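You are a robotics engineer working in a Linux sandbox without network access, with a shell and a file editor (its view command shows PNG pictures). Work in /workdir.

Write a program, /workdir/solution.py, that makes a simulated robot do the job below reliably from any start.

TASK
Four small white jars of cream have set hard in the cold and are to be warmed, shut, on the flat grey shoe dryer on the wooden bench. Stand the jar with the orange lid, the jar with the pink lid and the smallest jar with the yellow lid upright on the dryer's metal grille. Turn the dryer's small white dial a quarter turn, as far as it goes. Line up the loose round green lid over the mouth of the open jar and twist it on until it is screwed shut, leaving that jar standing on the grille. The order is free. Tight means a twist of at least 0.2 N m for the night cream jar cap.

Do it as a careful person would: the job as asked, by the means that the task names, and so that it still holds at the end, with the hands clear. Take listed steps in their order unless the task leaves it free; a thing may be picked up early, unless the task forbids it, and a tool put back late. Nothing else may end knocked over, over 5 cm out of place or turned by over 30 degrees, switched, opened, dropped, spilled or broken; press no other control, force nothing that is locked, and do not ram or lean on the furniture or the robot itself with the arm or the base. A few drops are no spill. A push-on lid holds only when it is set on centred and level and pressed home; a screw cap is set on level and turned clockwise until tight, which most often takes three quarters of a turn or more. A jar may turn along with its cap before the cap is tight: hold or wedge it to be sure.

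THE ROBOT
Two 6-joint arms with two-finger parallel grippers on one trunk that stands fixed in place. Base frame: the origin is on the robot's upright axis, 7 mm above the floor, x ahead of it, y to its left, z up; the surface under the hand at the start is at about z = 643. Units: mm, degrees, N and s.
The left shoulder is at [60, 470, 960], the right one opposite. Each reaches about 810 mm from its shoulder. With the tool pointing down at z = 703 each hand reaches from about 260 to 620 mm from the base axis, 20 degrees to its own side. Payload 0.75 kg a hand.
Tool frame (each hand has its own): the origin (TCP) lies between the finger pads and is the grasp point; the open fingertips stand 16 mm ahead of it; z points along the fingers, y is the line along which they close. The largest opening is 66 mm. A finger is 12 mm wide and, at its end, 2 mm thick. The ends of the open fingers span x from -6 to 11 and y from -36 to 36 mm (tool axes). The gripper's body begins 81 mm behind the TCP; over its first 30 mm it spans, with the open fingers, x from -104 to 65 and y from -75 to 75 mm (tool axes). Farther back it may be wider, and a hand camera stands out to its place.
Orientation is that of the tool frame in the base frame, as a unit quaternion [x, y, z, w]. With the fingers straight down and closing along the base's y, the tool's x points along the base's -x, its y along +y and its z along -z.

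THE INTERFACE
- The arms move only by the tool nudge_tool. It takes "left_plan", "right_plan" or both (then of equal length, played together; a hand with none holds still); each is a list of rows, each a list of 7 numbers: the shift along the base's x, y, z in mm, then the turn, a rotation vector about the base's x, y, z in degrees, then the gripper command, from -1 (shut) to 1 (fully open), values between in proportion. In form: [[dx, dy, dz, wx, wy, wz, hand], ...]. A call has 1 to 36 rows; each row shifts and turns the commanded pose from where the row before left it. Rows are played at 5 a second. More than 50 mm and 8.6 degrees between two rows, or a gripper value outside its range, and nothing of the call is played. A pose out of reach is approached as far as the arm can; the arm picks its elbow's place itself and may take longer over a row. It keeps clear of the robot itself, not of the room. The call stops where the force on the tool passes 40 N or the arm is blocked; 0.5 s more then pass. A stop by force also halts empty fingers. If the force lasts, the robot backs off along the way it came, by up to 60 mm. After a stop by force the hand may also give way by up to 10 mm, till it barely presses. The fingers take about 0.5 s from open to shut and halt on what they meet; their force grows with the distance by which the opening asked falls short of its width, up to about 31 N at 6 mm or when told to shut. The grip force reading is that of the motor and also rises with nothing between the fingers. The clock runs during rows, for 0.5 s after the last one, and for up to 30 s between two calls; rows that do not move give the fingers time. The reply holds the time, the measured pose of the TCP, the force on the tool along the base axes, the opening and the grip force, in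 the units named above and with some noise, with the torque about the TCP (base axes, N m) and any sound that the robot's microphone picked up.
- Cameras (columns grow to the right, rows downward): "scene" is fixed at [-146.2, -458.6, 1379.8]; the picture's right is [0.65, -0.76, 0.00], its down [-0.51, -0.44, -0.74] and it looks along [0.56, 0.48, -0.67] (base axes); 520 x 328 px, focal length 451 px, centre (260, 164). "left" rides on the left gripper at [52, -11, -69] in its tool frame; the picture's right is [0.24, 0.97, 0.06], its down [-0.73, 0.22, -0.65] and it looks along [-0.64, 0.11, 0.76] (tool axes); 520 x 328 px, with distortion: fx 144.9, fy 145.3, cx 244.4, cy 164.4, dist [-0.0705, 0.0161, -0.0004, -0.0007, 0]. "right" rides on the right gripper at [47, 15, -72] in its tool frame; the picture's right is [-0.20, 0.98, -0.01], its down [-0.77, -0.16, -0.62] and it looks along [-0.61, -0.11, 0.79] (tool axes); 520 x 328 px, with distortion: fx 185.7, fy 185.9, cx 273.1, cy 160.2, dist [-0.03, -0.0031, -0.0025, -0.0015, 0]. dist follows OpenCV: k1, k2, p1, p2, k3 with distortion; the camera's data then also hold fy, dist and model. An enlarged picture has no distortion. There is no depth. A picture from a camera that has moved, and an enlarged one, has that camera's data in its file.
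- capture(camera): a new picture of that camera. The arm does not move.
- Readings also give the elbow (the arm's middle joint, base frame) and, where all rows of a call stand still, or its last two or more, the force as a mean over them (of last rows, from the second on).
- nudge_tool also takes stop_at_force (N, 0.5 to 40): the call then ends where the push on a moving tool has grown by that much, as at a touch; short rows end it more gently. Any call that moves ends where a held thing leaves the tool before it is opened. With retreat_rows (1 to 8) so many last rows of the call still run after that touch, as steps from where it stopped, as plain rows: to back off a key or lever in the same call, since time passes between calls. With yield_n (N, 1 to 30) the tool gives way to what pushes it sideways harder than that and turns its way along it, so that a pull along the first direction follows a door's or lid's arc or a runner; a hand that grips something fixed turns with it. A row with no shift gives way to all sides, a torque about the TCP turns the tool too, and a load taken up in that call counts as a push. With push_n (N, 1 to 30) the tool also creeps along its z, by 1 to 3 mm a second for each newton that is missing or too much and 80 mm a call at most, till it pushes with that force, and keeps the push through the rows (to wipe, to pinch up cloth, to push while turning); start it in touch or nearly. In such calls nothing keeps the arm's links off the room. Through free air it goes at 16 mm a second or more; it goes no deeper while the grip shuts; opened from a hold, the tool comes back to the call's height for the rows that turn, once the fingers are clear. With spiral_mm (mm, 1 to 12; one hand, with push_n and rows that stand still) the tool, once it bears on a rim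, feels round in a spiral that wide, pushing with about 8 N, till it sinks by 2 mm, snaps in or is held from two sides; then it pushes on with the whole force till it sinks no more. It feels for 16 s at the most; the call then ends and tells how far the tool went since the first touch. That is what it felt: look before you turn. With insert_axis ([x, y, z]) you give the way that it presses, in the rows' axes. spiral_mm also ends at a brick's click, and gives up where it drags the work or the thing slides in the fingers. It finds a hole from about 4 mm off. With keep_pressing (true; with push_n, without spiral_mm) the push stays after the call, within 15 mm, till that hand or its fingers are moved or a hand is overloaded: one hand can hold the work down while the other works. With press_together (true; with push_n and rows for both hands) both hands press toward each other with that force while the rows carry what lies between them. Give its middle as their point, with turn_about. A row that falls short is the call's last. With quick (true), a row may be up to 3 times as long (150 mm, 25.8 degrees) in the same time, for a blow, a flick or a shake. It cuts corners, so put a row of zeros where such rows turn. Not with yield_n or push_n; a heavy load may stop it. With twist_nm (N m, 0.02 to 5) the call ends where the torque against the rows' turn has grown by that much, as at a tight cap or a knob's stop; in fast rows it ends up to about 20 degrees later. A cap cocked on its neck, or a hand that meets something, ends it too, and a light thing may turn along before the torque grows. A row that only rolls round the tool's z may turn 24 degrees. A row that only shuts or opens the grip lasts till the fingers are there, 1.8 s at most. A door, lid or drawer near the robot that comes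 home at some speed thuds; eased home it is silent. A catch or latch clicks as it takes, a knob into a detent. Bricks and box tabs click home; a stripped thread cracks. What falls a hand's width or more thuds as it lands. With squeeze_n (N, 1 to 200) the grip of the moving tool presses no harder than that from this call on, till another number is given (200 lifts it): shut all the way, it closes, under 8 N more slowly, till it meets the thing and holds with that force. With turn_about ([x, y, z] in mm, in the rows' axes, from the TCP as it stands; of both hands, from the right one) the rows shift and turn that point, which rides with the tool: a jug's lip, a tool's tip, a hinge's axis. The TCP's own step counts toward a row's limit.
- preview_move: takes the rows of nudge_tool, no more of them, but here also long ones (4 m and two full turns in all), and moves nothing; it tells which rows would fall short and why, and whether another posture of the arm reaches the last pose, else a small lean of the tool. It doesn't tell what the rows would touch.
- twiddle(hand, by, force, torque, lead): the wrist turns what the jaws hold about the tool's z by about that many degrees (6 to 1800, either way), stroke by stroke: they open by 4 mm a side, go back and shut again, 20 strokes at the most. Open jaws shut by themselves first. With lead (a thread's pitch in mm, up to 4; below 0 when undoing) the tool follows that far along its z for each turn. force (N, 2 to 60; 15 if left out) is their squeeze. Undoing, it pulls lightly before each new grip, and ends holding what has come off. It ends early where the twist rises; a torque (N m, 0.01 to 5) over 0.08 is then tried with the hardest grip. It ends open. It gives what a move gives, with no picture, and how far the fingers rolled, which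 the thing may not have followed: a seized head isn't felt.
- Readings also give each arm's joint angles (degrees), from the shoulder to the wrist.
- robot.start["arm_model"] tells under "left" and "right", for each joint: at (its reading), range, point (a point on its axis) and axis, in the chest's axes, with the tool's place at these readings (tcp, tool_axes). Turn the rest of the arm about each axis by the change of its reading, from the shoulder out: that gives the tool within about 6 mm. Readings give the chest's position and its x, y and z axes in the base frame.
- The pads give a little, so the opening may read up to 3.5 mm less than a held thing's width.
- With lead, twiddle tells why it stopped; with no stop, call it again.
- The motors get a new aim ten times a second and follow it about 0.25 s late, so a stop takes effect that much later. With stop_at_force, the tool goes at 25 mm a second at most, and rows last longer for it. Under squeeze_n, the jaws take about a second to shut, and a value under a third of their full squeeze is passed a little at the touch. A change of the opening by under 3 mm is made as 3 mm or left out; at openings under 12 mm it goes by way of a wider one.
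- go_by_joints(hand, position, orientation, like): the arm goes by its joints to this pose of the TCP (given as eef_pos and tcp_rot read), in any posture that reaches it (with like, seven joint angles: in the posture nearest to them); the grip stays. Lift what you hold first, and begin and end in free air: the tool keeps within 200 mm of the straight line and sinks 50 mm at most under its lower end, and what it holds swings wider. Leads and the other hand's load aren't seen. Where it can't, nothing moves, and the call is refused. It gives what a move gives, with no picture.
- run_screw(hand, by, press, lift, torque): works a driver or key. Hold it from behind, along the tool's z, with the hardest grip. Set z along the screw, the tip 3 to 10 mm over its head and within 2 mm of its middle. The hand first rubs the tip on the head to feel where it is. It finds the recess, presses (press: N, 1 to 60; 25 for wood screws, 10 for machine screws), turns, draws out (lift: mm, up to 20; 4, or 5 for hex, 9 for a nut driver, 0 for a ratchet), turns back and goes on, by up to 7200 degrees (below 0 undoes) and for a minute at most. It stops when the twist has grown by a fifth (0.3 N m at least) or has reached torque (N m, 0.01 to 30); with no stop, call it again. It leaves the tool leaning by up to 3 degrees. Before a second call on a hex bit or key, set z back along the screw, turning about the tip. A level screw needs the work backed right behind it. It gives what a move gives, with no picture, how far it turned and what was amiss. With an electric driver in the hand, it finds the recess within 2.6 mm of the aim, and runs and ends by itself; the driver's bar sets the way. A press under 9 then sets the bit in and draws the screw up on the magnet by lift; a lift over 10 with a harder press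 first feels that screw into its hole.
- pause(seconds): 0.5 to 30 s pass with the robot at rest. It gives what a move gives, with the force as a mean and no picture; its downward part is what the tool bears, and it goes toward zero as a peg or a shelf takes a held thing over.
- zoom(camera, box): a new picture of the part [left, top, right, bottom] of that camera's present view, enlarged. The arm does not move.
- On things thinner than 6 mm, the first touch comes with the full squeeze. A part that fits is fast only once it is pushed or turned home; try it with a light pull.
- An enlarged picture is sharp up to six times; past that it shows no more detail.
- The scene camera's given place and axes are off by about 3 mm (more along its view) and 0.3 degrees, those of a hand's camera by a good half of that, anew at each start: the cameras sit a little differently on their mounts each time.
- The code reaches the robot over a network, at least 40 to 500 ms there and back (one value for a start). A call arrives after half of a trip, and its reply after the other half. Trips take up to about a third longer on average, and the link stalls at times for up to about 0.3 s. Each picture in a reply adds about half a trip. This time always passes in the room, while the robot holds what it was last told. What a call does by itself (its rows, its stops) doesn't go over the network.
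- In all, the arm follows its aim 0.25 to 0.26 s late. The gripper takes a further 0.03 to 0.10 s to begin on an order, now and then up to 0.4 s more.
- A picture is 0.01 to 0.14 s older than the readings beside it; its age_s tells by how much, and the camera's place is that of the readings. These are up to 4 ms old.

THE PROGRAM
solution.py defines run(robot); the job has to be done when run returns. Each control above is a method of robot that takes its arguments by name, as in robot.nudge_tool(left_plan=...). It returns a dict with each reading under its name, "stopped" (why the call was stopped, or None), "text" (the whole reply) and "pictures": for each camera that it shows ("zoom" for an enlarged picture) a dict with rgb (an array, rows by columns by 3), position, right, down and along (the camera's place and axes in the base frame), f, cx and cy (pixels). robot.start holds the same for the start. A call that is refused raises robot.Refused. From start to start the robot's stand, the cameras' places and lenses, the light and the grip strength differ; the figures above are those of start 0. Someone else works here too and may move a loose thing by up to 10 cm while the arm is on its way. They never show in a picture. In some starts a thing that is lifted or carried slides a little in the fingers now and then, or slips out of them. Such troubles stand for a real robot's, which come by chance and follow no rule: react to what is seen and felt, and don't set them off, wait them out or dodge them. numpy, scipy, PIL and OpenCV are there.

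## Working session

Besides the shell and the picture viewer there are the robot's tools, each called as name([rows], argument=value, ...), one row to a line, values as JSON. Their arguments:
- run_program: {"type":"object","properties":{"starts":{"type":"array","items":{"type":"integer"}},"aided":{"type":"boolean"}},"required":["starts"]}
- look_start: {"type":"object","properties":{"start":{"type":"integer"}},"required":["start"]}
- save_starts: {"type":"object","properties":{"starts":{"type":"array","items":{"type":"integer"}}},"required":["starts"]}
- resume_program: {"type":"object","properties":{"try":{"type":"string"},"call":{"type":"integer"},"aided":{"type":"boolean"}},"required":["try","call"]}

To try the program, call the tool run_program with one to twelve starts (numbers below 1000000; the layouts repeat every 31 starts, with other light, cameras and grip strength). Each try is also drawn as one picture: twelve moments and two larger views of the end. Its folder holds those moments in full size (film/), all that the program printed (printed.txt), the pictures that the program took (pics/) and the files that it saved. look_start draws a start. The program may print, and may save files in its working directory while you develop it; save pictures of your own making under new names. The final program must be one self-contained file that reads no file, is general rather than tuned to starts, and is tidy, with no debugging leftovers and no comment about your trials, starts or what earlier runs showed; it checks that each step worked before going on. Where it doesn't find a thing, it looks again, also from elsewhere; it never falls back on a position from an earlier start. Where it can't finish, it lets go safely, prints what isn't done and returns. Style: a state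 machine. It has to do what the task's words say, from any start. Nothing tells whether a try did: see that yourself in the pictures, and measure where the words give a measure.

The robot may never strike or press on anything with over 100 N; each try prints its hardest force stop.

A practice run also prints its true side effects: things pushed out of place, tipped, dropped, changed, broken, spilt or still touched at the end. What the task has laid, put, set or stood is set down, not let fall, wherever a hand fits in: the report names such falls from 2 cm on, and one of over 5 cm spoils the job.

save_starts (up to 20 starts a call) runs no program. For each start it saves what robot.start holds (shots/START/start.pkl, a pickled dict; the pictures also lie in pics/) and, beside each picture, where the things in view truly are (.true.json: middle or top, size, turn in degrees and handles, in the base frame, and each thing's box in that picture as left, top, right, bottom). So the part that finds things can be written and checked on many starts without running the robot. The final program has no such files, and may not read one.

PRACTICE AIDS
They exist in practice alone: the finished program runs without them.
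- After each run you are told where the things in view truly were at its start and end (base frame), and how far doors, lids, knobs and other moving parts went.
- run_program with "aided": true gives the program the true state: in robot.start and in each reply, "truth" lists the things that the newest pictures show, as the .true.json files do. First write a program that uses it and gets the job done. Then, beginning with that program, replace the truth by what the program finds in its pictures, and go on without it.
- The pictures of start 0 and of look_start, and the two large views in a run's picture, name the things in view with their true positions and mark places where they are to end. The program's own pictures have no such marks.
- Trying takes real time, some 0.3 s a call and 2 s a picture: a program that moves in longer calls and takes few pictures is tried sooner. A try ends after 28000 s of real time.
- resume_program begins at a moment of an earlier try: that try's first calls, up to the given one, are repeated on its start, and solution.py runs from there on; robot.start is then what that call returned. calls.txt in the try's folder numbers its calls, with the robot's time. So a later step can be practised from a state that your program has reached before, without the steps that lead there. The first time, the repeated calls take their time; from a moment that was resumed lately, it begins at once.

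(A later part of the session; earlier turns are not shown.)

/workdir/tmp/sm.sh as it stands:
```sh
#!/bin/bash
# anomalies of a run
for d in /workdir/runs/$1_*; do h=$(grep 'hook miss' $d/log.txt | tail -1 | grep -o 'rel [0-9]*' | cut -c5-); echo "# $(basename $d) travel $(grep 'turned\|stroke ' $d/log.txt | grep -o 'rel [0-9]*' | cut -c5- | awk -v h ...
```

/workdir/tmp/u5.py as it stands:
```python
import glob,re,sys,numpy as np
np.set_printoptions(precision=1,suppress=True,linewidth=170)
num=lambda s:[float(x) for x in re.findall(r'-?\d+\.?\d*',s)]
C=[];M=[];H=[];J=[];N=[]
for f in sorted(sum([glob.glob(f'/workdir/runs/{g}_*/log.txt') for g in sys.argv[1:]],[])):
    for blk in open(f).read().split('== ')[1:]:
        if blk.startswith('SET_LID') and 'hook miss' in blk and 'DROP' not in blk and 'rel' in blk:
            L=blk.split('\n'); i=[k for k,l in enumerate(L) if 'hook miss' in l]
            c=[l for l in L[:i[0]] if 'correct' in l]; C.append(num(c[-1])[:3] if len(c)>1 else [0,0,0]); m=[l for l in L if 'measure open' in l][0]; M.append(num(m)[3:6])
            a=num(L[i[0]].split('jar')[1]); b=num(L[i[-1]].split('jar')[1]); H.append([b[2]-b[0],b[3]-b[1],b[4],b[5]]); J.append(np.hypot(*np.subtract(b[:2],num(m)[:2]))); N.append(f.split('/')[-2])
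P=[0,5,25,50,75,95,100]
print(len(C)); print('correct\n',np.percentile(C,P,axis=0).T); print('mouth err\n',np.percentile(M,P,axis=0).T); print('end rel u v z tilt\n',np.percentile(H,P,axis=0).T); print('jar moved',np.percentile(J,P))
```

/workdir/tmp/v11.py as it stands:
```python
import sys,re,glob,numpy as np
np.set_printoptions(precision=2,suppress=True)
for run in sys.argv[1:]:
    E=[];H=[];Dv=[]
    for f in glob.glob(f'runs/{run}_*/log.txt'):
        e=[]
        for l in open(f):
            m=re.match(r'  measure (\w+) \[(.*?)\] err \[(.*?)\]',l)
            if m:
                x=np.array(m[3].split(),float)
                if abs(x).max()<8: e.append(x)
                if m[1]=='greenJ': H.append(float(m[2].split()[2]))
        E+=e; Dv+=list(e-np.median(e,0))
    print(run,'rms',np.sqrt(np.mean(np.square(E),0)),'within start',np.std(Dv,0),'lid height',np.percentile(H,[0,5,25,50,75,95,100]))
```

run_program(starts=[166,177,178,179,180,181,182,183,184,185,186,187], aided=true)

```text
start 166: the program ran to its end; ended at 407 s after 292 calls; force stops 0; side effects: none; picture: runs/059_start166/film.png
truly, at the start (base frame, mm): chest rub jar middle [519.0, -533.0, 680.0], turned 161.0 degrees; shoe dryer grille top [651.0, -234.0, 705.0], turned -89.0 degrees; lip balm jar middle [646.0, -546.0, 669.0], turned 174.0 degrees; face cream jar middle [533.0, -39.0, 679.0], turned -174.0 degrees; shoe dryer dial middle [544.0, -421.0, 754.0], turned to 0.0 degrees (shut 0.0, open 90.0); night cream jar middle [555.0, -156.0, 732.0], turned -179.0 degrees; night cream jar cap middle [558.0, -326.0, 711.0], turned -179.0 degrees; face cream jar cap middle [533.0, -39.0, 701.0], turned -174.0 degrees; chest rub jar cap middle [519.0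, -533.0, 703.0], turned 161.0 degrees; shoe dryer middle [652.0, -269.0, 700.0], turned -89.0 degrees; lip balm jar cap middle [646.0, -546.0, 681.0], turned 174.0 degrees
truly, at the end (base frame, mm): chest rub jar middle [568.0, -319.0, 730.0], turned 118.0 degrees; lip balm jar middle [627.0, -233.0, 719.0], turned -146.0 degrees; face cream jar middle [670.0, -312.0, 729.0], turned 134.0 degrees; shoe dryer dial middle [544.0, -421.0, 754.0], turned to 90.0 degrees (shut 0.0, open 90.0); night cream jar middle [567.0, -154.0, 732.0], turned 57.0 degrees; chest rub jar cap middle [568.0, -319.0, 753.0], turned 118.0 degrees
truly, parts that move: shoe dryer dial turns from 0 (shut) to 90 (open) degrees: 0 at the start, 0 to 90 on the way, 90 at the end
the lid takes a twist of 0.29 N m
the dial stands at 90 degrees

start 177: the program ran to its end; ended at 300 s after 230 calls; force stops 0; side effects: none; picture: runs/059_start177/film.png
truly, at the start (base frame, mm): chest rub jar middle [275.0, -734.0, 682.0], turned 128.0 degrees; shoe dryer grille top [580.0, -590.0, 707.0], turned -131.0 degrees; lip balm jar middle [366.0, -797.0, 671.0], turned 125.0 degrees; face cream jar middle [623.0, -374.0, 681.0], turned 136.0 degrees; shoe dryer dial middle [376.0, -659.0, 756.0], turned to 0.0 degrees (shut 0.0, open 90.0); night cream jar middle [560.0, -467.0, 734.0], turned 139.0 degrees; night cream jar cap middle [449.0, -596.0, 713.0], turned 139.0 degrees; face cream jar cap middle [623.0, -374.0, 703.0], turned 136.0 degrees
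truly, at the end (base frame, mm): chest rub jar middle [522.0, -619.0, 732.0], turned 161.0 degrees; shoe dryer grille top [579.0, -590.0, 707.0], turned -131.0 degrees; lip balm jar middle [604.0, -556.0, 721.0], turned 164.0 degrees; face cream jar middle [489.0, -536.0, 731.0], turned -103.0 degrees; shoe dryer dial middle [375.0, -659.0, 756.0], turned to 90.0 degrees (shut 0.0, open 90.0); night cream jar middle [560.0, -461.0, 734.0], turned 15.0 degrees; face cream jar cap middle [489.0, -536.0, 753.0], turned -103.0 degrees; night cream jar cap middle [560.0, -461.0, 759.0], turned -162.0 degrees; chest rub jar cap middle [522.0, -619.0, 755.0], turned 161.0 degrees; lip balm jar cap middle [604.0, -556.0, 733.0], turned 164.0 degrees; shoe dryer middle [557.0, -616.0, 702.0], turned -131.0 degrees
truly, parts that move: shoe dryer dial turns from 0 (shut) to 90 (open) degrees: 0 at the start, 0 to 90 on the way, 90 at the end; shoe polisher switch slides from 0 (shut) to 12 (open) mm: -0 at the start, -0 to -0 on the way, -0 at the end
the lid takes a twist of 0.33 N m
the dial stands at 90 degrees

start 178: the program ran to its end; ended at 325 s after 229 calls; force stops 0; side effects: none; picture: runs/059_start178/film.png
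truly, at the start (base frame, mm): chest rub jar middle [272.0, -605.0, 683.0], turned 131.0 degrees; shoe dryer grille top [569.0, -458.0, 707.0], turned -130.0 degrees; lip balm jar middle [353.0, -688.0, 672.0], turned 131.0 degrees; face cream jar middle [603.0, -232.0, 682.0], turned 139.0 degrees; shoe dryer dial middle [366.0, -530.0, 757.0], turned to 0.0 degrees (shut 0.0, open 90.0); night cream jar middle [547.0, -336.0, 734.0], turned 140.0 degrees; night cream jar cap middle [438.0, -467.0, 713.0], turned 140.0 degrees; shoe dryer middle [546.0, -485.0, 702.0], turned -130.0 degrees; chest rub jar cap middle [272.0, -605.0, 706.0], turned 131.0 degrees; lip balm jar cap middle [353.0, -688.0, 684.0], turned 131.0 degrees; face cream jar cap middle [603.0, -232.0, 704.0], turned 139.0 degrees; shoe dryer plug middle [561.0, -816.0, 857.0], turned -130.0 degrees; shoe polisher switch middle [197.0, -760.0, 747.0], slid to -0.0 (shut 0.0, open 12.0)
truly, at the end (base frame, mm): chest rub jar middle [513.0, -487.0, 733.0], turned 171.0 degrees; shoe dryer grille top [569.0, -458.0, 707.0], turned -130.0 degrees; lip balm jar middle [601.0, -536.0, 722.0], turned 161.0 degrees; face cream jar middle [619.0, -421.0, 732.0], turned 110.0 degrees; shoe dryer dial middle [366.0, -530.0, 757.0], turned to 90.0 degrees (shut 0.0, open 90.0); night cream jar middle [548.0, -328.0, 734.0], turned 29.0 degrees; chest rub jar cap middle [513.0, -487.0, 756.0], turned 171.0 degrees; night cream jar cap middle [548.0, -328.0, 759.0], turned -129.0 degrees; shoe dryer middle [546.0, -485.0, 702.0], turned -130.0 degrees; shoe polisher switch middle [197.0, -760.0, 747.0], slid to -0.0 (shut 0.0, open 12.0); face cream jar cap middle [619.0, -421.0, 754.0], turned 110.0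 degrees; lip balm jar cap middle [601.0, -536.0, 734.0], turned 161.0 degrees; shoe dryer plug middle [561.0, -816.0, 857.0], turned -130.0 degrees
truly, parts that move: shoe dryer dial turns from 0 (shut) to 90 (open) degrees: 0 at the start, 0 to 90 on the way, 90 at the end; shoe polisher switch slides from 0 (shut) to 12 (open) mm: -0 at the start, -0 to -0 on the way, -0 at the end; polisher brush turns from 0 (shut) to 360 (open) degrees: 0 at the start, 0 to 0 on the way, 0 at the end
the lid takes a twist of 0.28 N m
the dial stands at 89 degrees

start 179: the program ran to its end; ended at 179 s after 138 calls; force stops 5, the hardest at 40 N; side effects: none; picture: runs/059_start179/film.png
truly, at the start (base frame, mm): chest rub jar middle [332.0, -359.0, 666.0], turned -162.0 degrees; shoe dryer grille top [448.0, -55.0, 690.0], turned -86.0 degrees; lip balm jar middle [468.0, -350.0, 655.0], turned 165.0 degrees; face cream jar middle [318.0, 130.0, 665.0], turned -177.0 degrees; shoe dryer dial middle [351.0, -247.0, 740.0], turned to 0.0 degrees (shut 0.0, open 90.0); night cream jar middle [347.0, 18.0, 718.0], turned -176.0 degrees; chest rub jar cap middle [332.0, -359.0, 689.0], turned -162.0 degrees; night cream jar cap middle [360.0, -151.0, 697.0], turned -176.0 degrees; face cream jar cap middle [318.0, 130.0, 687.0], turned -177.0 degrees; lip balm jar cap middle [468.0, -350.0, 667.0], turned 165.0 degrees; shoe polisher switch middle [390.0, -530.0, 730.0], slid to -0.0 (shut 0.0, open 12.0); shoe dryer middle [450.0, -90.0, 685.0], turned -86.0 degrees; shoe dryer plug middle [690.0, -318.0, 840.0], turned -86.0 degrees; shoe polisher middle [474.0, -625.0, 740.0], turned -86.0 degrees; shoe dryer cord middle [664.0,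 -304.0, 697.0]; rubber duck middle [588.0, 141.0, 678.0], turned -176.0 degrees
truly, at the end (base frame, mm): chest rub jar middle [332.0, -359.0, 666.0], turned -162.0 degrees; shoe dryer grille top [448.0, -55.0, 690.0], turned -86.0 degrees; lip balm jar middle [468.0, -350.0, 655.0], turned 165.0 degrees; face cream jar middle [318.0, 130.0, 665.0], turned -177.0 degrees; shoe dryer dial middle [351.0, -247.0, 740.0], turned to 0.0 degrees (shut 0.0, open 90.0); night cream jar middle [414.0, -111.0, 718.0], turned 87.0 degrees; chest rub jar cap middle [332.0, -359.0, 689.0], turned -162.0 degrees; face cream jar cap middle [318.0, 130.0, 687.0], turned -177.0 degrees; night cream jar cap middle [414.0, -111.0, 745.0], turned -161.0 degrees; shoe polisher switch middle [390.0, -530.0, 730.0], slid to -0.0 (shut 0.0, open 12.0); lip balm jar cap middle [468.0, -350.0, 667.0], turned 165.0 degrees
truly, parts that move: shoe dryer dial turns from 0 (shut) to 90 (open) degrees: 0 at the start, 0 to 0 on the way, 0 at the end; shoe polisher switch slides from 0 (shut) to 12 (open) mm: -0 at the start, -0 to -0 on the way, -0 at the end
SET_LID: stopped in row 3 (right hand): the force on the tool passed its limit at 40 N (the readings are from after the stop); the commanded pose is now the measured one
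RECOVER: stopped in row 4 (right hand): the force on the tool passed its limit at 40 N (the readings are from after the stop); the commanded pose is now the measured one
RECOVER: stopped in row 3 (right hand): the force on the tool passed its limit at 40 N (the readings are from after the stop); the commanded pose is now the measured one
RECOVER: stopped in row 5 (right hand): the force on the tool passed its limit at 40 N (the readings are from after the stop); the commanded pose is now the measured one
RECOVER: stopped in row 2 (right hand): the force on the tool passed its limit at 40 N (the readings are from after the stop); the commanded pose is now the measured one
RECOVER: there is no clear way to bring a hand there
RECOVER: there is no clear way to bring a hand there
Not done: screw the green lid on tight
Not done: stand the jar with the green lid on the grille
Not done: stand the jar with the orange lid on the grille
Not done: stand the jar with the yellow lid on the grille
Not done: stand the jar with the pink lid on the grille
Not done: turn the dial as far as it goes

start 180: the program ran to its end; ended at 395 s after 250 calls; force stops 0; side effects: none; picture: runs/059_start180/film.png
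truly, at the start (base frame, mm): chest rub jar middle [336.0, -448.0, 675.0], turned -175.0 degrees; shoe dryer grille top [462.0, -135.0, 699.0], turned -88.0 degrees; lip balm jar middle [462.0, -436.0, 664.0], turned -165.0 degrees; face cream jar middle [333.0, 56.0, 674.0], turned 178.0 degrees; shoe dryer dial middle [357.0, -323.0, 749.0], turned to 0.0 degrees (shut 0.0, open 90.0); night cream jar middle [365.0, -58.0, 726.0], turned -178.0 degrees; face cream jar cap middle [333.0, 56.0, 696.0], turned 178.0 degrees; chest rub jar cap middle [336.0, -448.0, 698.0], turned -175.0 degrees; night cream jar cap middle [369.0, -228.0, 706.0], turned -178.0 degrees; lip balm jar cap middle [462.0, -436.0, 676.0], turned -165.0 degrees; shoe dryer middle [463.0, -170.0, 694.0], turned -88.0 degrees; shoe polisher middle [462.0, -705.0, 749.0], turned -88.0 degrees; shoe dryer plug middle [692.0, -409.0, 849.0], turned -88.0 degrees; rubber duck middle [645.0, 56.0, 687.0], turned 159.0 degrees; shoe dryer cord middle [667.0, -394.0, 705.0]; polisher brush middle [464.0, -780.0, 784.0], turned to 0.0 degrees (shut 0.0, open 360.0)
truly, at the end (base frame, mm): chest rub jar middle [441.0, -195.0, 725.0], turned -143.0 degrees; shoe dryer grille top [462.0, -135.0, 699.0], turned -88.0 degrees; lip balm jar middle [542.0, -213.0, 714.0], turned -141.0 degrees; face cream jar middle [479.0, -36.0, 724.0], turned -125.0 degrees; shoe dryer dial middle [357.0, -323.0, 749.0], turned to 90.0 degrees (shut 0.0, open 90.0); night cream jar middle [363.0, -48.0, 726.0], turned 63.0 degrees; chest rub jar cap middle [441.0, -195.0, 748.0], turned -143.0 degrees; shoe polisher switch middle [382.0, -608.0, 739.0], slid to -0.0 (shut 0.0, open 12.0); night cream jar cap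 middle [363.0, -48.0, 751.0], turned -108.0 degrees; shoe dryer middle [462.0, -170.0, 694.0], turned -88.0 degrees; lip balm jar cap middle [542.0, -213.0, 726.0], turned -141.0 degrees; shoe polisher middle [462.0, -705.0, 749.0], turned -88.0 degrees; shoe dryer plug middle [692.0, -409.0, 849.0], turned -88.0 degrees
truly, parts that move: shoe dryer dial turns from 0 (shut) to 90 (open) degrees: 0 at the start, 0 to 90 on the way, 90 at the end; polisher brush turns from 0 (shut) to 360 (open) degrees: 0 at the start, 0 to 0 on the way, 0 at the end; shoe polisher switch slides from 0 (shut) to 12 (open) mm: -0 at the start, -0 to -0 on the way, -0 at the end
the lid takes a twist of 0.34 N m
the dial stands at 90 degrees

start 181: the program ran to its end; ended at 465 s after 319 calls; force stops 0; side effects: none; picture: runs/059_start181/film.png
truly, at the start (base frame, mm): chest rub jar middle [396.0, -373.0, 671.0], turned -160.0 degrees; shoe dryer grille top [509.0, -80.0, 695.0], turned -88.0 degrees; lip balm jar middle [499.0, -372.0, 660.0], turned -168.0 degrees; face cream jar middle [384.0, 108.0, 670.0], turned 178.0 degrees; shoe dryer dial middle [406.0, -269.0, 745.0], turned to 0.0 degrees (shut 0.0, open 90.0); night cream jar middle [412.0, -4.0, 722.0], turned -178.0 degrees; chest rub jar cap middle [396.0, -373.0, 694.0], turned -160.0 degrees; face cream jar cap middle [384.0, 108.0, 692.0], turned 178.0 degrees; lip balm jar cap middle [499.0, -372.0, 672.0], turned -168.0 degrees; night cream jar cap middle [418.0, -173.0, 702.0], turned -178.0 degrees; shoe polisher switch middle [434.0, -553.0, 735.0], slid to -0.0 (shut 0.0, open 12.0); shoe dryer plug middle [742.0, -352.0, 845.0], turned -88.0 degrees; shoe dryer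 middle [511.0, -115.0, 690.0], turned -88.0 degrees; shoe polisher middle [515.0, -650.0, 745.0], turned -88.0 degrees; shoe dryer cord middle [717.0, -337.0, 701.0]; rubber duck middle [619.0, 113.0, 683.0], turned 157.0 degrees
truly, at the end (base frame, mm): chest rub jar middle [468.0, -139.0, 721.0], turned 163.0 degrees; shoe dryer grille top [509.0, -80.0, 695.0], turned -88.0 degrees; lip balm jar middle [422.0, -82.0, 710.0], turned -74.0 degrees; face cream jar middle [521.0, 20.0, 720.0], turned -107.0 degrees; shoe dryer dial middle [406.0, -269.0, 745.0], turned to 90.0 degrees (shut 0.0, open 90.0); night cream jar middle [422.0, 0.0, 722.0], turned 58.0 degrees; shoe polisher switch middle [434.0, -553.0, 735.0], slid to -0.0 (shut 0.0, open 12.0); shoe polisher middle [515.0, -650.0, 745.0], turned -88.0 degrees; polisher brush middle [517.0, -725.0, 780.0], turned to 0.0 degrees (shut 0.0, open 360.0)
truly, parts that move: shoe dryer dial turns from 0 (shut) to 90 (open) degrees: 0 at the start, 0 to 90 on the way, 90 at the end; shoe polisher switch slides from 0 (shut) to 12 (open) mm: -0 at the start, -0 to -0 on the way, -0 at the end; polisher brush turns from 0 (shut) to 360 (open) degrees: 0 at the start, 0 to 0 on the way, 0 at the end
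the lid takes a twist of 0.31 N m
the dial stands at 90 degrees

start 182: the program ran to its end; ended at 324 s after 227 calls; force stops 0; side effects: none; picture: runs/059_start182/film.png
truly, at the start (base frame, mm): chest rub jar middle [275.0, -586.0, 679.0], turned 144.0 degrees; shoe dryer grille top [562.0, -449.0, 703.0], turned -130.0 degrees; lip balm jar middle [367.0, -676.0, 668.0], turned 130.0 degrees; face cream jar middle [603.0, -233.0, 678.0], turned 144.0 degrees; shoe dryer dial middle [360.0, -521.0, 753.0], turned to 0.0 degrees (shut 0.0, open 90.0); night cream jar middle [540.0, -327.0, 730.0], turned 140.0 degrees; night cream jar cap middle [432.0, -458.0, 710.0], turned 140.0 degrees; chest rub jar cap middle [275.0, -586.0, 702.0], turned 144.0 degrees; shoe dryer middle [540.0, -476.0, 698.0], turned -130.0 degrees; lip balm jar cap middle [367.0, -676.0, 680.0], turned 130.0 degrees; shoe polisher switch middle [192.0, -753.0, 743.0], slid to -0.0 (shut 0.0, open 12.0); shoe dryer plug middle [556.0, -807.0, 853.0], turned -130.0 degrees; face cream jar cap middle [603.0, -233.0, 700.0], turned 144.0 degrees
truly, at the end (base frame, mm): chest rub jar middle [506.0, -480.0, 729.0], turned -9.0 degrees; lip balm jar middle [597.0, -528.0, 718.0], turned 159.0 degrees; face cream jar middle [583.0, -413.0, 728.0], turned -133.0 degrees; shoe dryer dial middle [360.0, -522.0, 753.0], turned to 90.0 degrees (shut 0.0, open 90.0); night cream jar middle [540.0, -321.0, 730.0], turned 16.0 degrees; chest rub jar cap middle [506.0, -480.0, 752.0], turned -9.0 degrees; night cream jar cap middle [540.0, -321.0, 755.0], turned -146.0 degrees; face cream jar cap middle [583.0, -413.0, 750.0], turned -133.0 degrees; shoe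 dryer middle [540.0, -476.0, 698.0], turned -130.0 degrees
truly, parts that move: shoe dryer dial turns from 0 (shut) to 90 (open) degrees: 0 at the start, 0 to 90 on the way, 90 at the end; shoe polisher switch slides from 0 (shut) to 12 (open) mm: -0 at the start, -0 to -0 on the way, -0 at the end
the lid takes a twist of 0.28 N m
the dial stands at 88 degrees

start 183: the program ran to its end; ended at 391 s after 252 calls; force stops 0; side effects: none; picture: runs/059_start183/film.png
truly, at the start (base frame, mm): chest rub jar middle [360.0, -384.0, 668.0], turned -172.0 degrees; shoe dryer grille top [453.0, -69.0, 693.0], turned -86.0 degrees; lip balm jar middle [468.0, -365.0, 657.0], turned 166.0 degrees; face cream jar middle [325.0, 116.0, 667.0], turned 179.0 degrees; shoe dryer dial middle [358.0, -262.0, 742.0], turned to 0.0 degrees (shut 0.0, open 90.0); night cream jar middle [352.0, 4.0, 720.0], turned -176.0 degrees; chest rub jar cap middle [360.0, -384.0, 692.0], turned -172.0 degrees; night cream jar cap middle [365.0, -166.0, 699.0], turned -176.0 degrees; lip balm jar cap middle [468.0, -365.0, 670.0], turned 166.0 degrees; face cream jar cap middle [325.0, 116.0, 690.0], turned 179.0 degrees; shoe dryer middle [456.0, -104.0, 688.0], turned -86.0 degrees; shoe polisher switch middle [398.0, -544.0, 733.0], slid to -0.0 (shut 0.0, open 12.0); shoe dryer plug middle [697.0, -331.0, 843.0], turned -86.0 degrees; shoe dryer cord middle [671.0, -317.0, 699.0]; shoe polisher middle [482.0, -638.0, 743.0], turned -86.0 degrees; polisher brush middle [488.0, -712.0, 778.0], turned to 0.0 degrees (shut 0.0, open 360.0)
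truly, at the end (base frame, mm): chest rub jar middle [431.0, -131.0, 718.0], turned -145.0 degrees; shoe dryer grille top [452.0, -69.0, 693.0], turned -86.0 degrees; lip balm jar middle [515.0, -162.0, 707.0], turned 86.0 degrees; face cream jar middle [461.0, 32.0, 717.0], turned -135.0 degrees; shoe dryer dial middle [356.0, -262.0, 742.0], turned to 90.0 degrees (shut 0.0, open 90.0); night cream jar middle [350.0, 15.0, 720.0], turned 61.0 degrees; chest rub jar cap middle [431.0, -131.0, 742.0], turned -145.0 degrees; night cream jar cap middle [350.0, 15.0, 745.0], turned -98.0 degrees; shoe polisher switch middle [398.0, -544.0, 733.0], slid to -0.0 (shut 0.0, open 12.0); lip balm jar cap middle [515.0, -162.0, 720.0], turned 86.0 degrees; shoe dryer middle [455.0, -104.0, 688.0], turned -86.0 degrees
truly, parts that move: shoe dryer dial turns from 0 (shut) to 90 (open) degrees: 0 at the start, 0 to 90 on the way, 90 at the end; shoe polisher switch slides from 0 (shut) to 12 (open) mm: -0 at the start, -0 to -0 on the way, -0 at the end; polisher brush turns from 0 (shut) to 360 (open) degrees: 0 at the start, 0 to 0 on the way, 0 at the end
the lid takes a twist of 0.28 N m
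the dial stands at 89 degrees

start 184: the program ran to its end; ended at 346 s after 274 calls; force stops 0; side effects: none; picture: runs/059_start184/film.png
truly, at the start (base frame, mm): chest rub jar middle [351.0, -446.0, 667.0], turned 161.0 degrees; shoe dryer grille top [466.0, -143.0, 692.0], turned -90.0 degrees; lip balm jar middle [459.0, -430.0, 656.0], turned -161.0 degrees; face cream jar middle [363.0, 46.0, 666.0], turned 166.0 degrees; shoe dryer dial middle [357.0, -329.0, 741.0], turned to 0.0 degrees (shut 0.0, open 90.0); night cream jar middle [370.0, -64.0, 719.0], turned -180.0 degrees; face cream jar cap middle [363.0, 46.0, 688.0], turned 166.0 degrees; chest rub jar cap middle [351.0, -446.0, 690.0], turned 161.0 degrees; shoe dryer middle [466.0, -178.0, 687.0], turned -90.0 degrees; night cream jar cap middle [371.0, -234.0, 698.0], turned -180.0 degrees; rubber duck middle [618.0, 43.0, 679.0], turned -180.0 degrees; lip balm jar cap middle [459.0, -430.0, 668.0], turned -161.0 degrees; shoe polisher switch middle [378.0, -614.0, 732.0], slid to -0.0 (shut 0.0, open 12.0); shoe dryer plug middle [691.0, -421.0, 842.0], turned -90.0 degrees; shoe polisher middle [455.0, -713.0, 742.0], turned -90.0 degrees; shoe dryer cord middle [666.0, -406.0, 698.0]
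truly, at the end (base frame, mm): chest rub jar middle [421.0, -201.0, 717.0], turned -159.0 degrees; shoe dryer grille top [466.0, -143.0, 692.0], turned -90.0 degrees; lip balm jar middle [521.0, -203.0, 706.0], turned 163.0 degrees; face cream jar middle [480.0, -45.0, 716.0], turned -162.0 degrees; shoe dryer dial middle [357.0, -329.0, 741.0], turned to 89.9 degrees (shut 0.0, open 90.0); night cream jar middle [366.0, -56.0, 719.0], turned 62.0 degrees; chest rub jar cap middle [421.0, -201.0, 740.0], turned -159.0 degrees; shoe polisher switch middle [378.0, -614.0, 732.0], slid to -0.0 (shut 0.0, open 12.0); night cream jar cap middle [366.0, -56.0, 744.0], turned -99.0 degrees; lip balm jar cap middle [521.0, -203.0, 718.0], turned 163.0 degrees; shoe dryer middle [466.0, -178.0, 687.0], turned -90.0 degrees; shoe polisher middle [455.0, -713.0, 742.0], turned -90.0 degrees
truly, parts that move: shoe dryer dial turns from 0 (shut) to 90 (open) degrees: 0 at the start, 0 to 90 on the way, 89.9 at the end; shoe polisher switch slides from 0 (shut) to 12 (open) mm: -0 at the start, -0 to -0 on the way, -0 at the end; water heater thermostat turns from 0 (shut) to 270 (open) degrees: 180 at the start, 180 to 180 on the way, 180 at the end; polisher brush turns from 0 (shut) to 360 (open) degrees: 0 at the start, 0 to 0 on the way, 0 at the end
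the lid takes a twist of 0.30 N m
the dial stands at 89 degrees

start 185: the program ran to its end; ended at 407 s after 297 calls; force stops 0; side effects: none; picture: runs/059_start185/film.png
truly, at the start (base frame, mm): chest rub jar middle [388.0, -384.0, 668.0], turned 180.0 degrees; shoe dryer grille top [506.0, -91.0, 693.0], turned -90.0 degrees; lip balm jar middle [495.0, -406.0, 657.0], turned 168.0 degrees; face cream jar middle [382.0, 98.0, 667.0], turned -167.0 degrees; shoe dryer dial middle [398.0, -277.0, 742.0], turned to 0.0 degrees (shut 0.0, open 90.0); night cream jar middle [411.0, -12.0, 720.0], turned -180.0 degrees; chest rub jar cap middle [388.0, -384.0, 691.0], turned 180.0 degrees; face cream jar cap middle [382.0, 98.0, 689.0], turned -167.0 degrees; lip balm jar cap middle [495.0, -406.0, 669.0], turned 168.0 degrees; night cream jar cap middle [412.0, -182.0, 699.0], turned -180.0 degrees; shoe polisher switch middle [418.0, -562.0, 733.0], slid to -0.0 (shut 0.0, open 12.0); shoe dryer middle [507.0, -126.0, 688.0], turned -90.0 degrees; shoe dryer plug middle [732.0, -369.0, 843.0], turned -90.0 degrees; shoe polisher middle [496.0, -661.0, 743.0], turned -90.0 degrees; shoe dryer cord middle [707.0, -354.0, 699.0]; polisher brush middle [497.0, -736.0, 778.0], turned to 0.0 degrees (shut 0.0, open 360.0)
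truly, at the end (base frame, mm): chest rub jar middle [481.0, -151.0, 718.0], turned 143.0 degrees; shoe dryer grille top [506.0, -91.0, 693.0], turned -90.0 degrees; lip balm jar middle [400.0, -191.0, 707.0], turned -130.0 degrees; face cream jar middle [522.0, 7.0, 717.0], turned -94.0 degrees; shoe dryer dial middle [398.0, -277.0, 742.0], turned to 90.0 degrees (shut 0.0, open 90.0); night cream jar middle [421.0, -10.0, 720.0], turned 95.0 degrees; lip balm jar cap middle [400.0, -191.0, 719.0], turned -130.0 degrees; shoe polisher switch middle [418.0, -562.0, 733.0], slid to -0.0 (shut 0.0, open 12.0); chest rub jar cap middle [481.0, -151.0, 741.0], turned 143.0 degrees; shoe polisher middle [496.0, -661.0, 743.0], turned -90.0 degrees; night cream jar cap middle [421.0, -10.0, 745.0], turned -104.0 degrees; shoe dryer middle [507.0, -126.0, 688.0], turned -90.0 degrees
truly, parts that move: shoe dryer dial turns from 0 (shut) to 90 (open) degrees: 0 at the start, 0 to 90 on the way, 90 at the end; shoe polisher switch slides from 0 (shut) to 12 (open) mm: -0 at the start, -0 to -0 on the way, -0 at the end; polisher brush turns from 0 (shut) to 360 (open) degrees: 0 at the start, 0 to 0 on the way, 0 at the end
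the lid takes a twist of 0.25 N m
the dial stands at 90 degrees

start 186: the program ran to its end; ended at 628 s after 474 calls; force stops 0; side effects: none; picture: runs/059_start186/film.png
truly, at the start (base frame, mm): chest rub jar middle [382.0, -360.0, 668.0], turned -165.0 degrees; shoe dryer grille top [492.0, -51.0, 693.0], turned -85.0 degrees; lip balm jar middle [501.0, -360.0, 657.0], turned -158.0 degrees; face cream jar middle [363.0, 136.0, 667.0], turned -175.0 degrees; shoe dryer dial middle [398.0, -245.0, 742.0], turned to 0.0 degrees (shut 0.0, open 90.0); night cream jar middle [390.0, 20.0, 720.0], turned -175.0 degrees; face cream jar cap middle [363.0, 136.0, 689.0], turned -175.0 degrees; night cream jar cap middle [405.0, -149.0, 699.0], turned -175.0 degrees; shoe polisher switch middle [441.0, -527.0, 733.0], slid to -0.0 (shut 0.0, open 12.0); shoe dryer middle [495.0, -86.0, 688.0], turned -85.0 degrees; chest rub jar cap middle [382.0, -360.0, 691.0], turned -165.0 degrees; lip balm jar cap middle [501.0, -360.0, 669.0], turned -158.0 degrees; shoe polisher middle [526.0, -620.0, 743.0], turned -85.0 degrees; rubber duck middle [629.0, 146.0, 680.0], turned -175.0 degrees; shoe dryer plug middle [738.0, -311.0, 843.0], turned -85.0 degrees; polisher brush middle [532.0, -695.0, 778.0], turned to 0.0 degrees (shut 0.0, open 360.0)
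truly, at the end (base frame, mm): chest rub jar middle [456.0, -112.0, 718.0], turned 179.0 degrees; shoe dryer grille top [492.0, -51.0, 693.0], turned -85.0 degrees; lip balm jar middle [388.0, -58.0, 707.0], turned -70.0 degrees; face cream jar middle [482.0, 24.0, 717.0], turned -154.0 degrees; shoe dryer dial middle [398.0, -245.0, 742.0], turned to 90.0 degrees (shut 0.0, open 90.0); night cream jar middle [400.0, 23.0, 720.0], turned 46.0 degrees; shoe polisher switch middle [441.0, -527.0, 733.0], slid to -0.0 (shut 0.0, open 12.0); chest rub jar cap middle [456.0, -112.0, 741.0], turned 179.0 degrees; lip balm jar cap middle [388.0, -58.0, 719.0], turned -70.0 degrees; shoe polisher middle [526.0, -620.0, 743.0], turned -85.0 degrees; night cream jar cap middle [400.0, 23.0, 745.0], turned -108.0 degrees
truly, parts that move: shoe dryer dial turns from 0 (shut) to 90 (open) degrees: 0 at the start, 0 to 90 on the way, 90 at the end; shoe polisher switch slides from 0 (shut) to 12 (open) mm: -0 at the start, -0 to -0 on the way, -0 at the end; polisher brush turns from 0 (shut) to 360 (open) degrees: 0 at the start, 0 to 0 on the way, 0 at the end
the lid takes a twist of 0.34 N m
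TAKE_JAR: the jar with the orange lid is not to be seen
TAKE_LYING_JAR: the jar with the orange lid does not lie where it seemed to
TAKE_JAR: the jar with the yellow lid is not where it seemed to be
TAKE_JAR: the jar with the yellow lid is not where it seemed to be
the dial stands at 90 degrees

start 187: the program ran to its end; ended at 405 s after 329 calls; force stops 0; side effects: none; picture: runs/059_start187/film.png
truly, at the start (base frame, mm): chest rub jar middle [415.0, -341.0, 668.0], turned -155.0 degrees; shoe dryer grille top [491.0, -31.0, 693.0], turned -83.0 degrees; lip balm jar middle [523.0, -325.0, 657.0], turned -170.0 degrees; face cream jar middle [341.0, 146.0, 667.0], turned -166.0 degrees; shoe dryer dial middle [405.0, -228.0, 742.0], turned to 0.0 degrees (shut 0.0, open 90.0); night cream jar middle [387.0, 37.0, 720.0], turned -173.0 degrees; face cream jar cap middle [341.0, 146.0, 689.0], turned -166.0 degrees; chest rub jar cap middle [415.0, -341.0, 691.0], turned -155.0 degrees; night cream jar cap middle [408.0, -132.0, 699.0], turned -173.0 degrees; rubber duck middle [591.0, 168.0, 680.0], turned -179.0 degrees; lip balm jar cap middle [523.0, -325.0, 669.0], turned -170.0 degrees; shoe dryer middle [496.0, -66.0, 688.0], turned -83.0 degrees; shoe polisher switch middle [457.0, -508.0, 733.0], slid to -0.0 (shut 0.0, open 12.0); shoe dryer plug middle [747.0, -282.0, 843.0], turned -83.0 degrees; shoe polisher middle [545.0, -598.0, 743.0], turned -83.0 degrees; shoe dryer cord middle [720.0, -269.0, 699.0]
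truly, at the end (base frame, mm): chest rub jar middle [457.0, -116.0, 718.0], turned -124.0 degrees; shoe dryer grille top [492.0, -31.0, 693.0], turned -83.0 degrees; lip balm jar middle [390.0, -60.0, 707.0], turned 174.0 degrees; face cream jar middle [494.0, 71.0, 717.0], turned -108.0 degrees; shoe dryer dial middle [405.0, -228.0, 742.0], turned to 90.0 degrees (shut 0.0, open 90.0); night cream jar middle [400.0, 44.0, 720.0], turned 75.0 degrees; shoe polisher switch middle [457.0, -508.0, 733.0], slid to -0.0 (shut 0.0, open 12.0); chest rub jar cap middle [457.0, -116.0, 741.0], turned -124.0 degrees; lip balm jar cap middle [390.0, -60.0, 719.0], turned 174.0 degrees; night cream jar cap middle [400.0, 44.0, 745.0], turned -103.0 degrees; shoe polisher middle [545.0, -598.0, 743.0], turned -83.0 degrees; face cream jar cap middle [494.0, 71.0, 739.0], turned -108.0 degrees
truly, parts that move: shoe dryer dial turns from 0 (shut) to 90 (open) degrees: 0 at the start, 0 to 90 on the way, 90 at the end; shoe polisher switch slides from 0 (shut) to 12 (open) mm: -0 at the start, -0 to -0 on the way, -0 at the end
the lid takes a twist of 0.31 N m
the dial stands at 89 degrees
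```

```bash
cd /workdir; bash tmp/sm.sh 059; python3 tmp/v11.py 059; python3 tmp/u5.py 059 | tail -12
```

```text
# 059_start166 travel 216 263 265  insp 0.89 0.77 0.93 0.83 
# 059_start177 travel 224 259 258  insp 0.73 0.67 0.57 0.96 
# 059_start178 travel 222 258 259  insp 0.63 0.96 0.72 0.76 
# 059_start179 travel  insp 
 STOP call 107 stopped in row 3 (right hand): the force on the tool passed its limit at 40 N (the readings are from after the stop
>> SET_LID: stopped in row 3 (right hand): the force on the tool passed its limit at 40 N (the readings are from after the stop); 
 STOP call 114 stopped in row 4 (right hand): the force on the tool passed its limit at 40 N (the readings are from after the stop
>> RECOVER: stopped in row 4 (right hand): the force on the tool passed its limit at 40 N (the readings are from after the stop); 
 STOP call 119 stopped in row 3 (right hand): the force on the tool passed its limit at 40 N (the readings are from after the stop
>> RECOVER: stopped in row 3 (right hand): the force on the tool passed its limit at 40 N (the readings are from after the stop); 
 STOP call 122 stopped in row 5 (right hand): the force on the tool passed its limit at 40 N (the readings are from after the stop
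>> RECOVER: stopped in row 5 (right hand): the force on the tool passed its limit at 40 N (the readings are from after the stop); 
# 059_start180 travel 239 260 261  insp 0.96 0.93 0.90 0.95 
# 059_start181 travel 231 260 261  insp 0.93 0.95 0.95 0.98 
# 059_start182 travel 225 261 260  insp 0.94 0.91 0.91 0.92 
>> the dial stands at 88 degrees
# 059_start183 travel 238 256 257  insp 0.84 0.92 0.92 0.95 
# 059_start184 travel 226 258 261  insp 0.90 0.88 0.97 0.43 
 weak spot 0.11
 measure orange FAILED true at [ 303. -115. 4.2] 
 weak spot 0.30
 fit_lid failed orange
 fit_lid failed orange
 measure orange FAILED true at [ 303. -115. 4.2] 
# 059_start185 travel 212 281 303  insp 0.93 0.92 0.97 0.86 
 MOVED night cream jar [ -36. -108. 58.] to [ -39. -105. 25.] tilt 0 call 44
# 059_start186 travel 227 259 259  insp 0.91 0.88 0.90 0.97 
 MOVED night cream jar [-22. -99. 62.] to [ -5. -95. 27.] tilt 0 call 61
 weak spot 0.10
 measure orange FAILED true at [ 298.2 -136.5 4.2] 
 weak spot 0.02
 measure orange FAILED true at [ 298.2 -136.5 4.2] 
 weak spot 0.17
 measure orange FAILED true at [ 298.2 -136.5 4.2] 
 weak spot 0.05
# 059_start187 travel 230 260 260  insp 0.95 0.72 0.78 0.82 
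 MOVED night cream jar [-84. -90. 30.] to [-69. -90. 30.] tilt 0 call 25
 MOVED night cream jar [-69. -90. 30.] to [-24. -92. 30.] tilt 0 call 26
 weak spot 0.15
 measure open FAILED true at [-20.9 -96.2 54. ] 
 MOVED night cream jar [ -4. -99. 63.] to [ -5. -99. 30.] tilt 0 call 70
059 rms [0.93 1.32 0.75] within start [0.81 1.03 0.65] lid height [56.5 57.1 57.5 57.8 58.1 58.6 58.7]
 [-1.3 -1.2 -0.7 -0.6 -0.3  0.   0. ]
 [-1.  -0.7 -0.4 -0.1  0.1  0.7  0.7]]
mouth err
 [[-1.5 -1.4 -1.2 -0.8 -0.4  0.1  0.5]
 [-1.6 -1.5 -1.  -0.8 -0.2  9.  19.7]
 [-0.7 -0.5 -0.1  0.1  0.3  0.6  0.7]]
end rel u v z tilt
 [[-1.  -1.   0.   0.   1.   1.4  2. ]
 [-1.  -1.   0.   0.   1.   1.4  2. ]
 [55.  55.  55.  55.5 56.  57.5 58. ]
 [ 1.   1.   1.   2.   3.2  6.9  8. ]]
jar moved [ 5.7  5.8  6.   6.7  8.4 13.7 17. ]
numpy/_core/fromnumeric.py:3860: RuntimeWarning: Mean of empty slice.
  return _methods._mean(a, axis=axis, dtype=dtype,
numpy/_core/_methods.py:144: RuntimeWarning: invalid value encountered in scalar divide
  ret = ret.dtype.type(ret / rcount)
```

```bash
cd /workdir; wc -l src/*.py; cat runs/059_start179/log.txt | tail -80
```

```text
   691 src/a_vision.py
   356 src/b_arm.py
   969 src/c_job.py
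   102 src/x_dev.py
  2118 total
== FREE_LID call 8 t 7.9 cpu 1
== BRING_NEAR call 8 t 7.9 cpu 1
  plan right [ 29. -50. 110.] lean 0 q [48. 41. 77.  0. 61. -0.] gap 69.0
  agree -1.01 [-25.2  -2.6  -2.1]
  agree 1.46 [-5.3 -1.1 -2.1]
  agree 0.11 [14.7  0.4 -2.1]
  correct [-5.3 -1.1 -2.1] [ 0.7 -1.7 -6.2]
  plan left [-75. -94.  70.] lean 0 q [58. 52. 64. -0. 63. -0.] gap 54.0
  plan left [-97. -90. 110.] lean 0 q [57. 45. 71. -0. 65. -0.] gap 40.0
  agree -0.75 [-22.2  -5.9   1.7]
  agree 0.93 [-2.2 -4.4  1.7]
  agree -0.67 [17.7 -2.9  1.7]
  correct [-2.2 -4.4  1.7] [ 1.8 -1.5 -6. ]
  correct [0.5 0.  0.1] [-0.  0.  0.]
  measure open [-79.7 -95.1  54.4] err [ 0.2  0.5 -0.6]
  measure open [-79.7 -94.3  55.1] err [0.2 1.3 0.1]
  plan left [-77. -93.  37.] lean 0 q [57. 55. 66.  2. 58.  4.] gap 21.0
  correct [-0.2 -0.2 -0.6] [0. 0. 0.]
  measure open [-79.8 -95.2  55.6] err [0.  0.5 0.6]
  measure open [-79.8 -95.2  55.3] err [0.1 0.4 0.3]
  shut 52.5 grip 33.4
  load [  2.9  -0.  -18.8] [ -0.    0.2 -57. ] w 52.5 z 65.7 err [0.3 0.1 0.7]
  plan left [ -57. -105.   45.] lean 0 q [59. 56. 62.  2. 61.  4.] gap 29.0
  correct [-0.1 -0.4 -0.2] [-0.  -0.1 -0. ]
  load [  2.9  -0.  -18.8] [ -0.    0.2 -57. ] w 52.2 z 89.2 err [ 0.7 -0.1  1.2]
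  measure open [ -56.3 -104.7   54.3] err [ 1.1 -0.5 -0.7]
== TAKE_LID call 71 t 85.0 cpu 6
  plan right [ 91. -94.  26.] lean 0 q [ 45.  42.  96.   1.  43. -12.] gap 10.0
  measure green [  86.  -101.2   11.4] err [-3.7 -6.7 -1.8]
  plan right [ 84. -98.  25.] lean 0 q [46. 42. 96.  1. 43. -2.] gap 9.0
  correct [ 5.  -3.5  0.7] [-0.1 -0.  -0.1]
  measure green [ 89.9 -95.8  12.3] err [ 0.3 -1.3 -1. ]
  measure green [ 89.4 -96.2  12. ] err [-0.3 -1.7 -1.3]
  shut 55.0 grip 33.2
  load [ 5.1 -0.   3.8] [ -0.4   0.  -57. ] w 55.0 z 32.3 err [ 0.2 -0.9 -1. ]
== SET_LID call 88 t 103.5 cpu 7
  plan right [ -7. -38.  87.] lean 0 q [  49.   52.   60.    1.   69. -106.] gap 62.0
  correct [-1.   0.2 -0.6] [0.1 0.3 0.2]
  measure open [ -57.6 -105.1   54.3] err [-0.2 -0.9 -0.7]
  load [4.7 0.1 4.2] [ -0.4   0.  -57. ] w 55.0 z 82.3 err [ 0.6 -0.1 -1. ]
  correct [-0.6 -0.9 -1. ] [-0.2 -0.1 -0. ]
  hook miss [-0.6 -0.9 -1.7] F [ -8. -15.   4.] jar [ -59. -103.] cap [ -57. -104.   63.] t22 rel 249
  hook miss [-1.3  0.7 -0.8] F [ -9. -16.   3.] jar [ -61. -102.] cap [ -61. -103.   61.] t15 rel 249
  hook miss [ 0.6  0.  -0.1] F [-11. -17.   4.] jar [ -62. -101.] cap [ -62. -100.   58.] t8 rel 250
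   STOP call 107 stopped in row 3 (right hand): the force on the tool passed its limit at 40 N (the readings are from after the stop); the commanded pose is now the me
>> SET_LID: stopped in row 3 (right hand): the force on the tool passed its limit at 40 N (the readings are from after the stop); the commanded pose is now the measured one
== RECOVER call 107 t 128.1 cpu 7
  load [ 5.1 -0.5  4. ] [ -0.4   0.  -57. ] w 55.0 z 62.1 err [ 0.8 -0.7 -1.1]
  plan right [ 86. -93.  26.] lean 0 q [46. 42. 96.  1. 43. -7.] gap 10.0
   STOP call 114 stopped in row 4 (right hand): the force on the tool passed its limit at 40 N (the readings are from after the stop); the commanded pose is now the me
>> RECOVER: stopped in row 4 (right hand): the force on the tool passed its limit at 40 N (the readings are from after the stop); the commanded pose is now the measured one
== RECOVER call 114 t 139.7 cpu 8
  load [ 4.8 -0.1  3. ] [ -4.1  -0.1 -56.9] w 55.0 z 59.2 err [ 0.3 -1.5 -2.1]
  plan right [ 86. -93.  25.] lean 4 q [ 46.  41. 100.   1.  37.  -7.] gap 9.0
   STOP call 119 stopped in row 3 (right hand): the force on the tool passed its limit at 40 N (the readings are from after the stop); the commanded pose is now the me
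>> RECOVER: stopped in row 3 (right hand): the force on the tool passed its limit at 40 N (the readings are from after the stop); the commanded pose is now the measured one
== RECOVER call 119 t 146.8 cpu 9
  load [ 4.  -0.1  2.5] [ -4.1  -0.1 -56.9] w 55.0 z 59.2 err [-0. -1. -2.]
  plan right [ 57. -44.  25.] lean 4 q [45. 48. 83.  1. 46. -7.] gap 9.0
   STOP call 122 stopped in row 5 (right hand): the force on the tool passed its limit at 40 N (the readings are from after the stop); the commanded pose is now the me
>> RECOVER: stopped in row 5 (right hand): the force on the tool passed its limit at 40 N (the readings are from after the stop); the commanded pose is now the measured one
== RECOVER call 122 t 152.6 cpu 11
  load [ 4.5 -0.1  2.6] [ -7.3   0.1 -56.5] w 55.0 z 58.9 err [ 1.1 -2.3 -2.4]
  plan right [ 57. -43.  26.] lean 7 q [45. 46. 87.  1. 41. -7.] gap 9.0
   STOP call 128 stopped in row 2 (right hand): the force on the tool passed its limit at 40 N (the readings are from after the stop); the commanded pose is now the me
>> RECOVER: stopped in row 2 (right hand): the force on the tool passed its limit at 40 N (the readings are from after the stop); the commanded pose is now the measured one
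== RECOVER call 128 t 162.2 cpu 13
  load [ -0.2  -0.2 -10.4] [ -7.3   0.1 -56.5] w 52.2 z 59.1 err [ 0.3 -1.  -2.1]
>> RECOVER: there is no clear way to bring a hand there
== RECOVER call 129 t 162.2 cpu 15
  load [ -0.4   0.  -10.3] [ -7.3   0.1 -56.5] w 52.2 z 59.0 err [ 0.8 -0.9 -2.3]
>> RECOVER: there is no clear way to bring a hand there
== FINISH call 130 t 162.2 cpu 17
>> Not done: screw the green lid on tight
>> Not done: stand the jar with the green lid on the grille
>> Not done: stand the jar with the orange lid on the grille
>> Not done: stand the jar with the yellow lid on the grille
>> Not done: stand the jar with the pink lid on the grille
>> Not done: turn the dial as far as it goes
end call 138 t 179.2 cpu 17 jar [ 53. -38.] cap [ 53. -38.  55.] t0 rel 248
```

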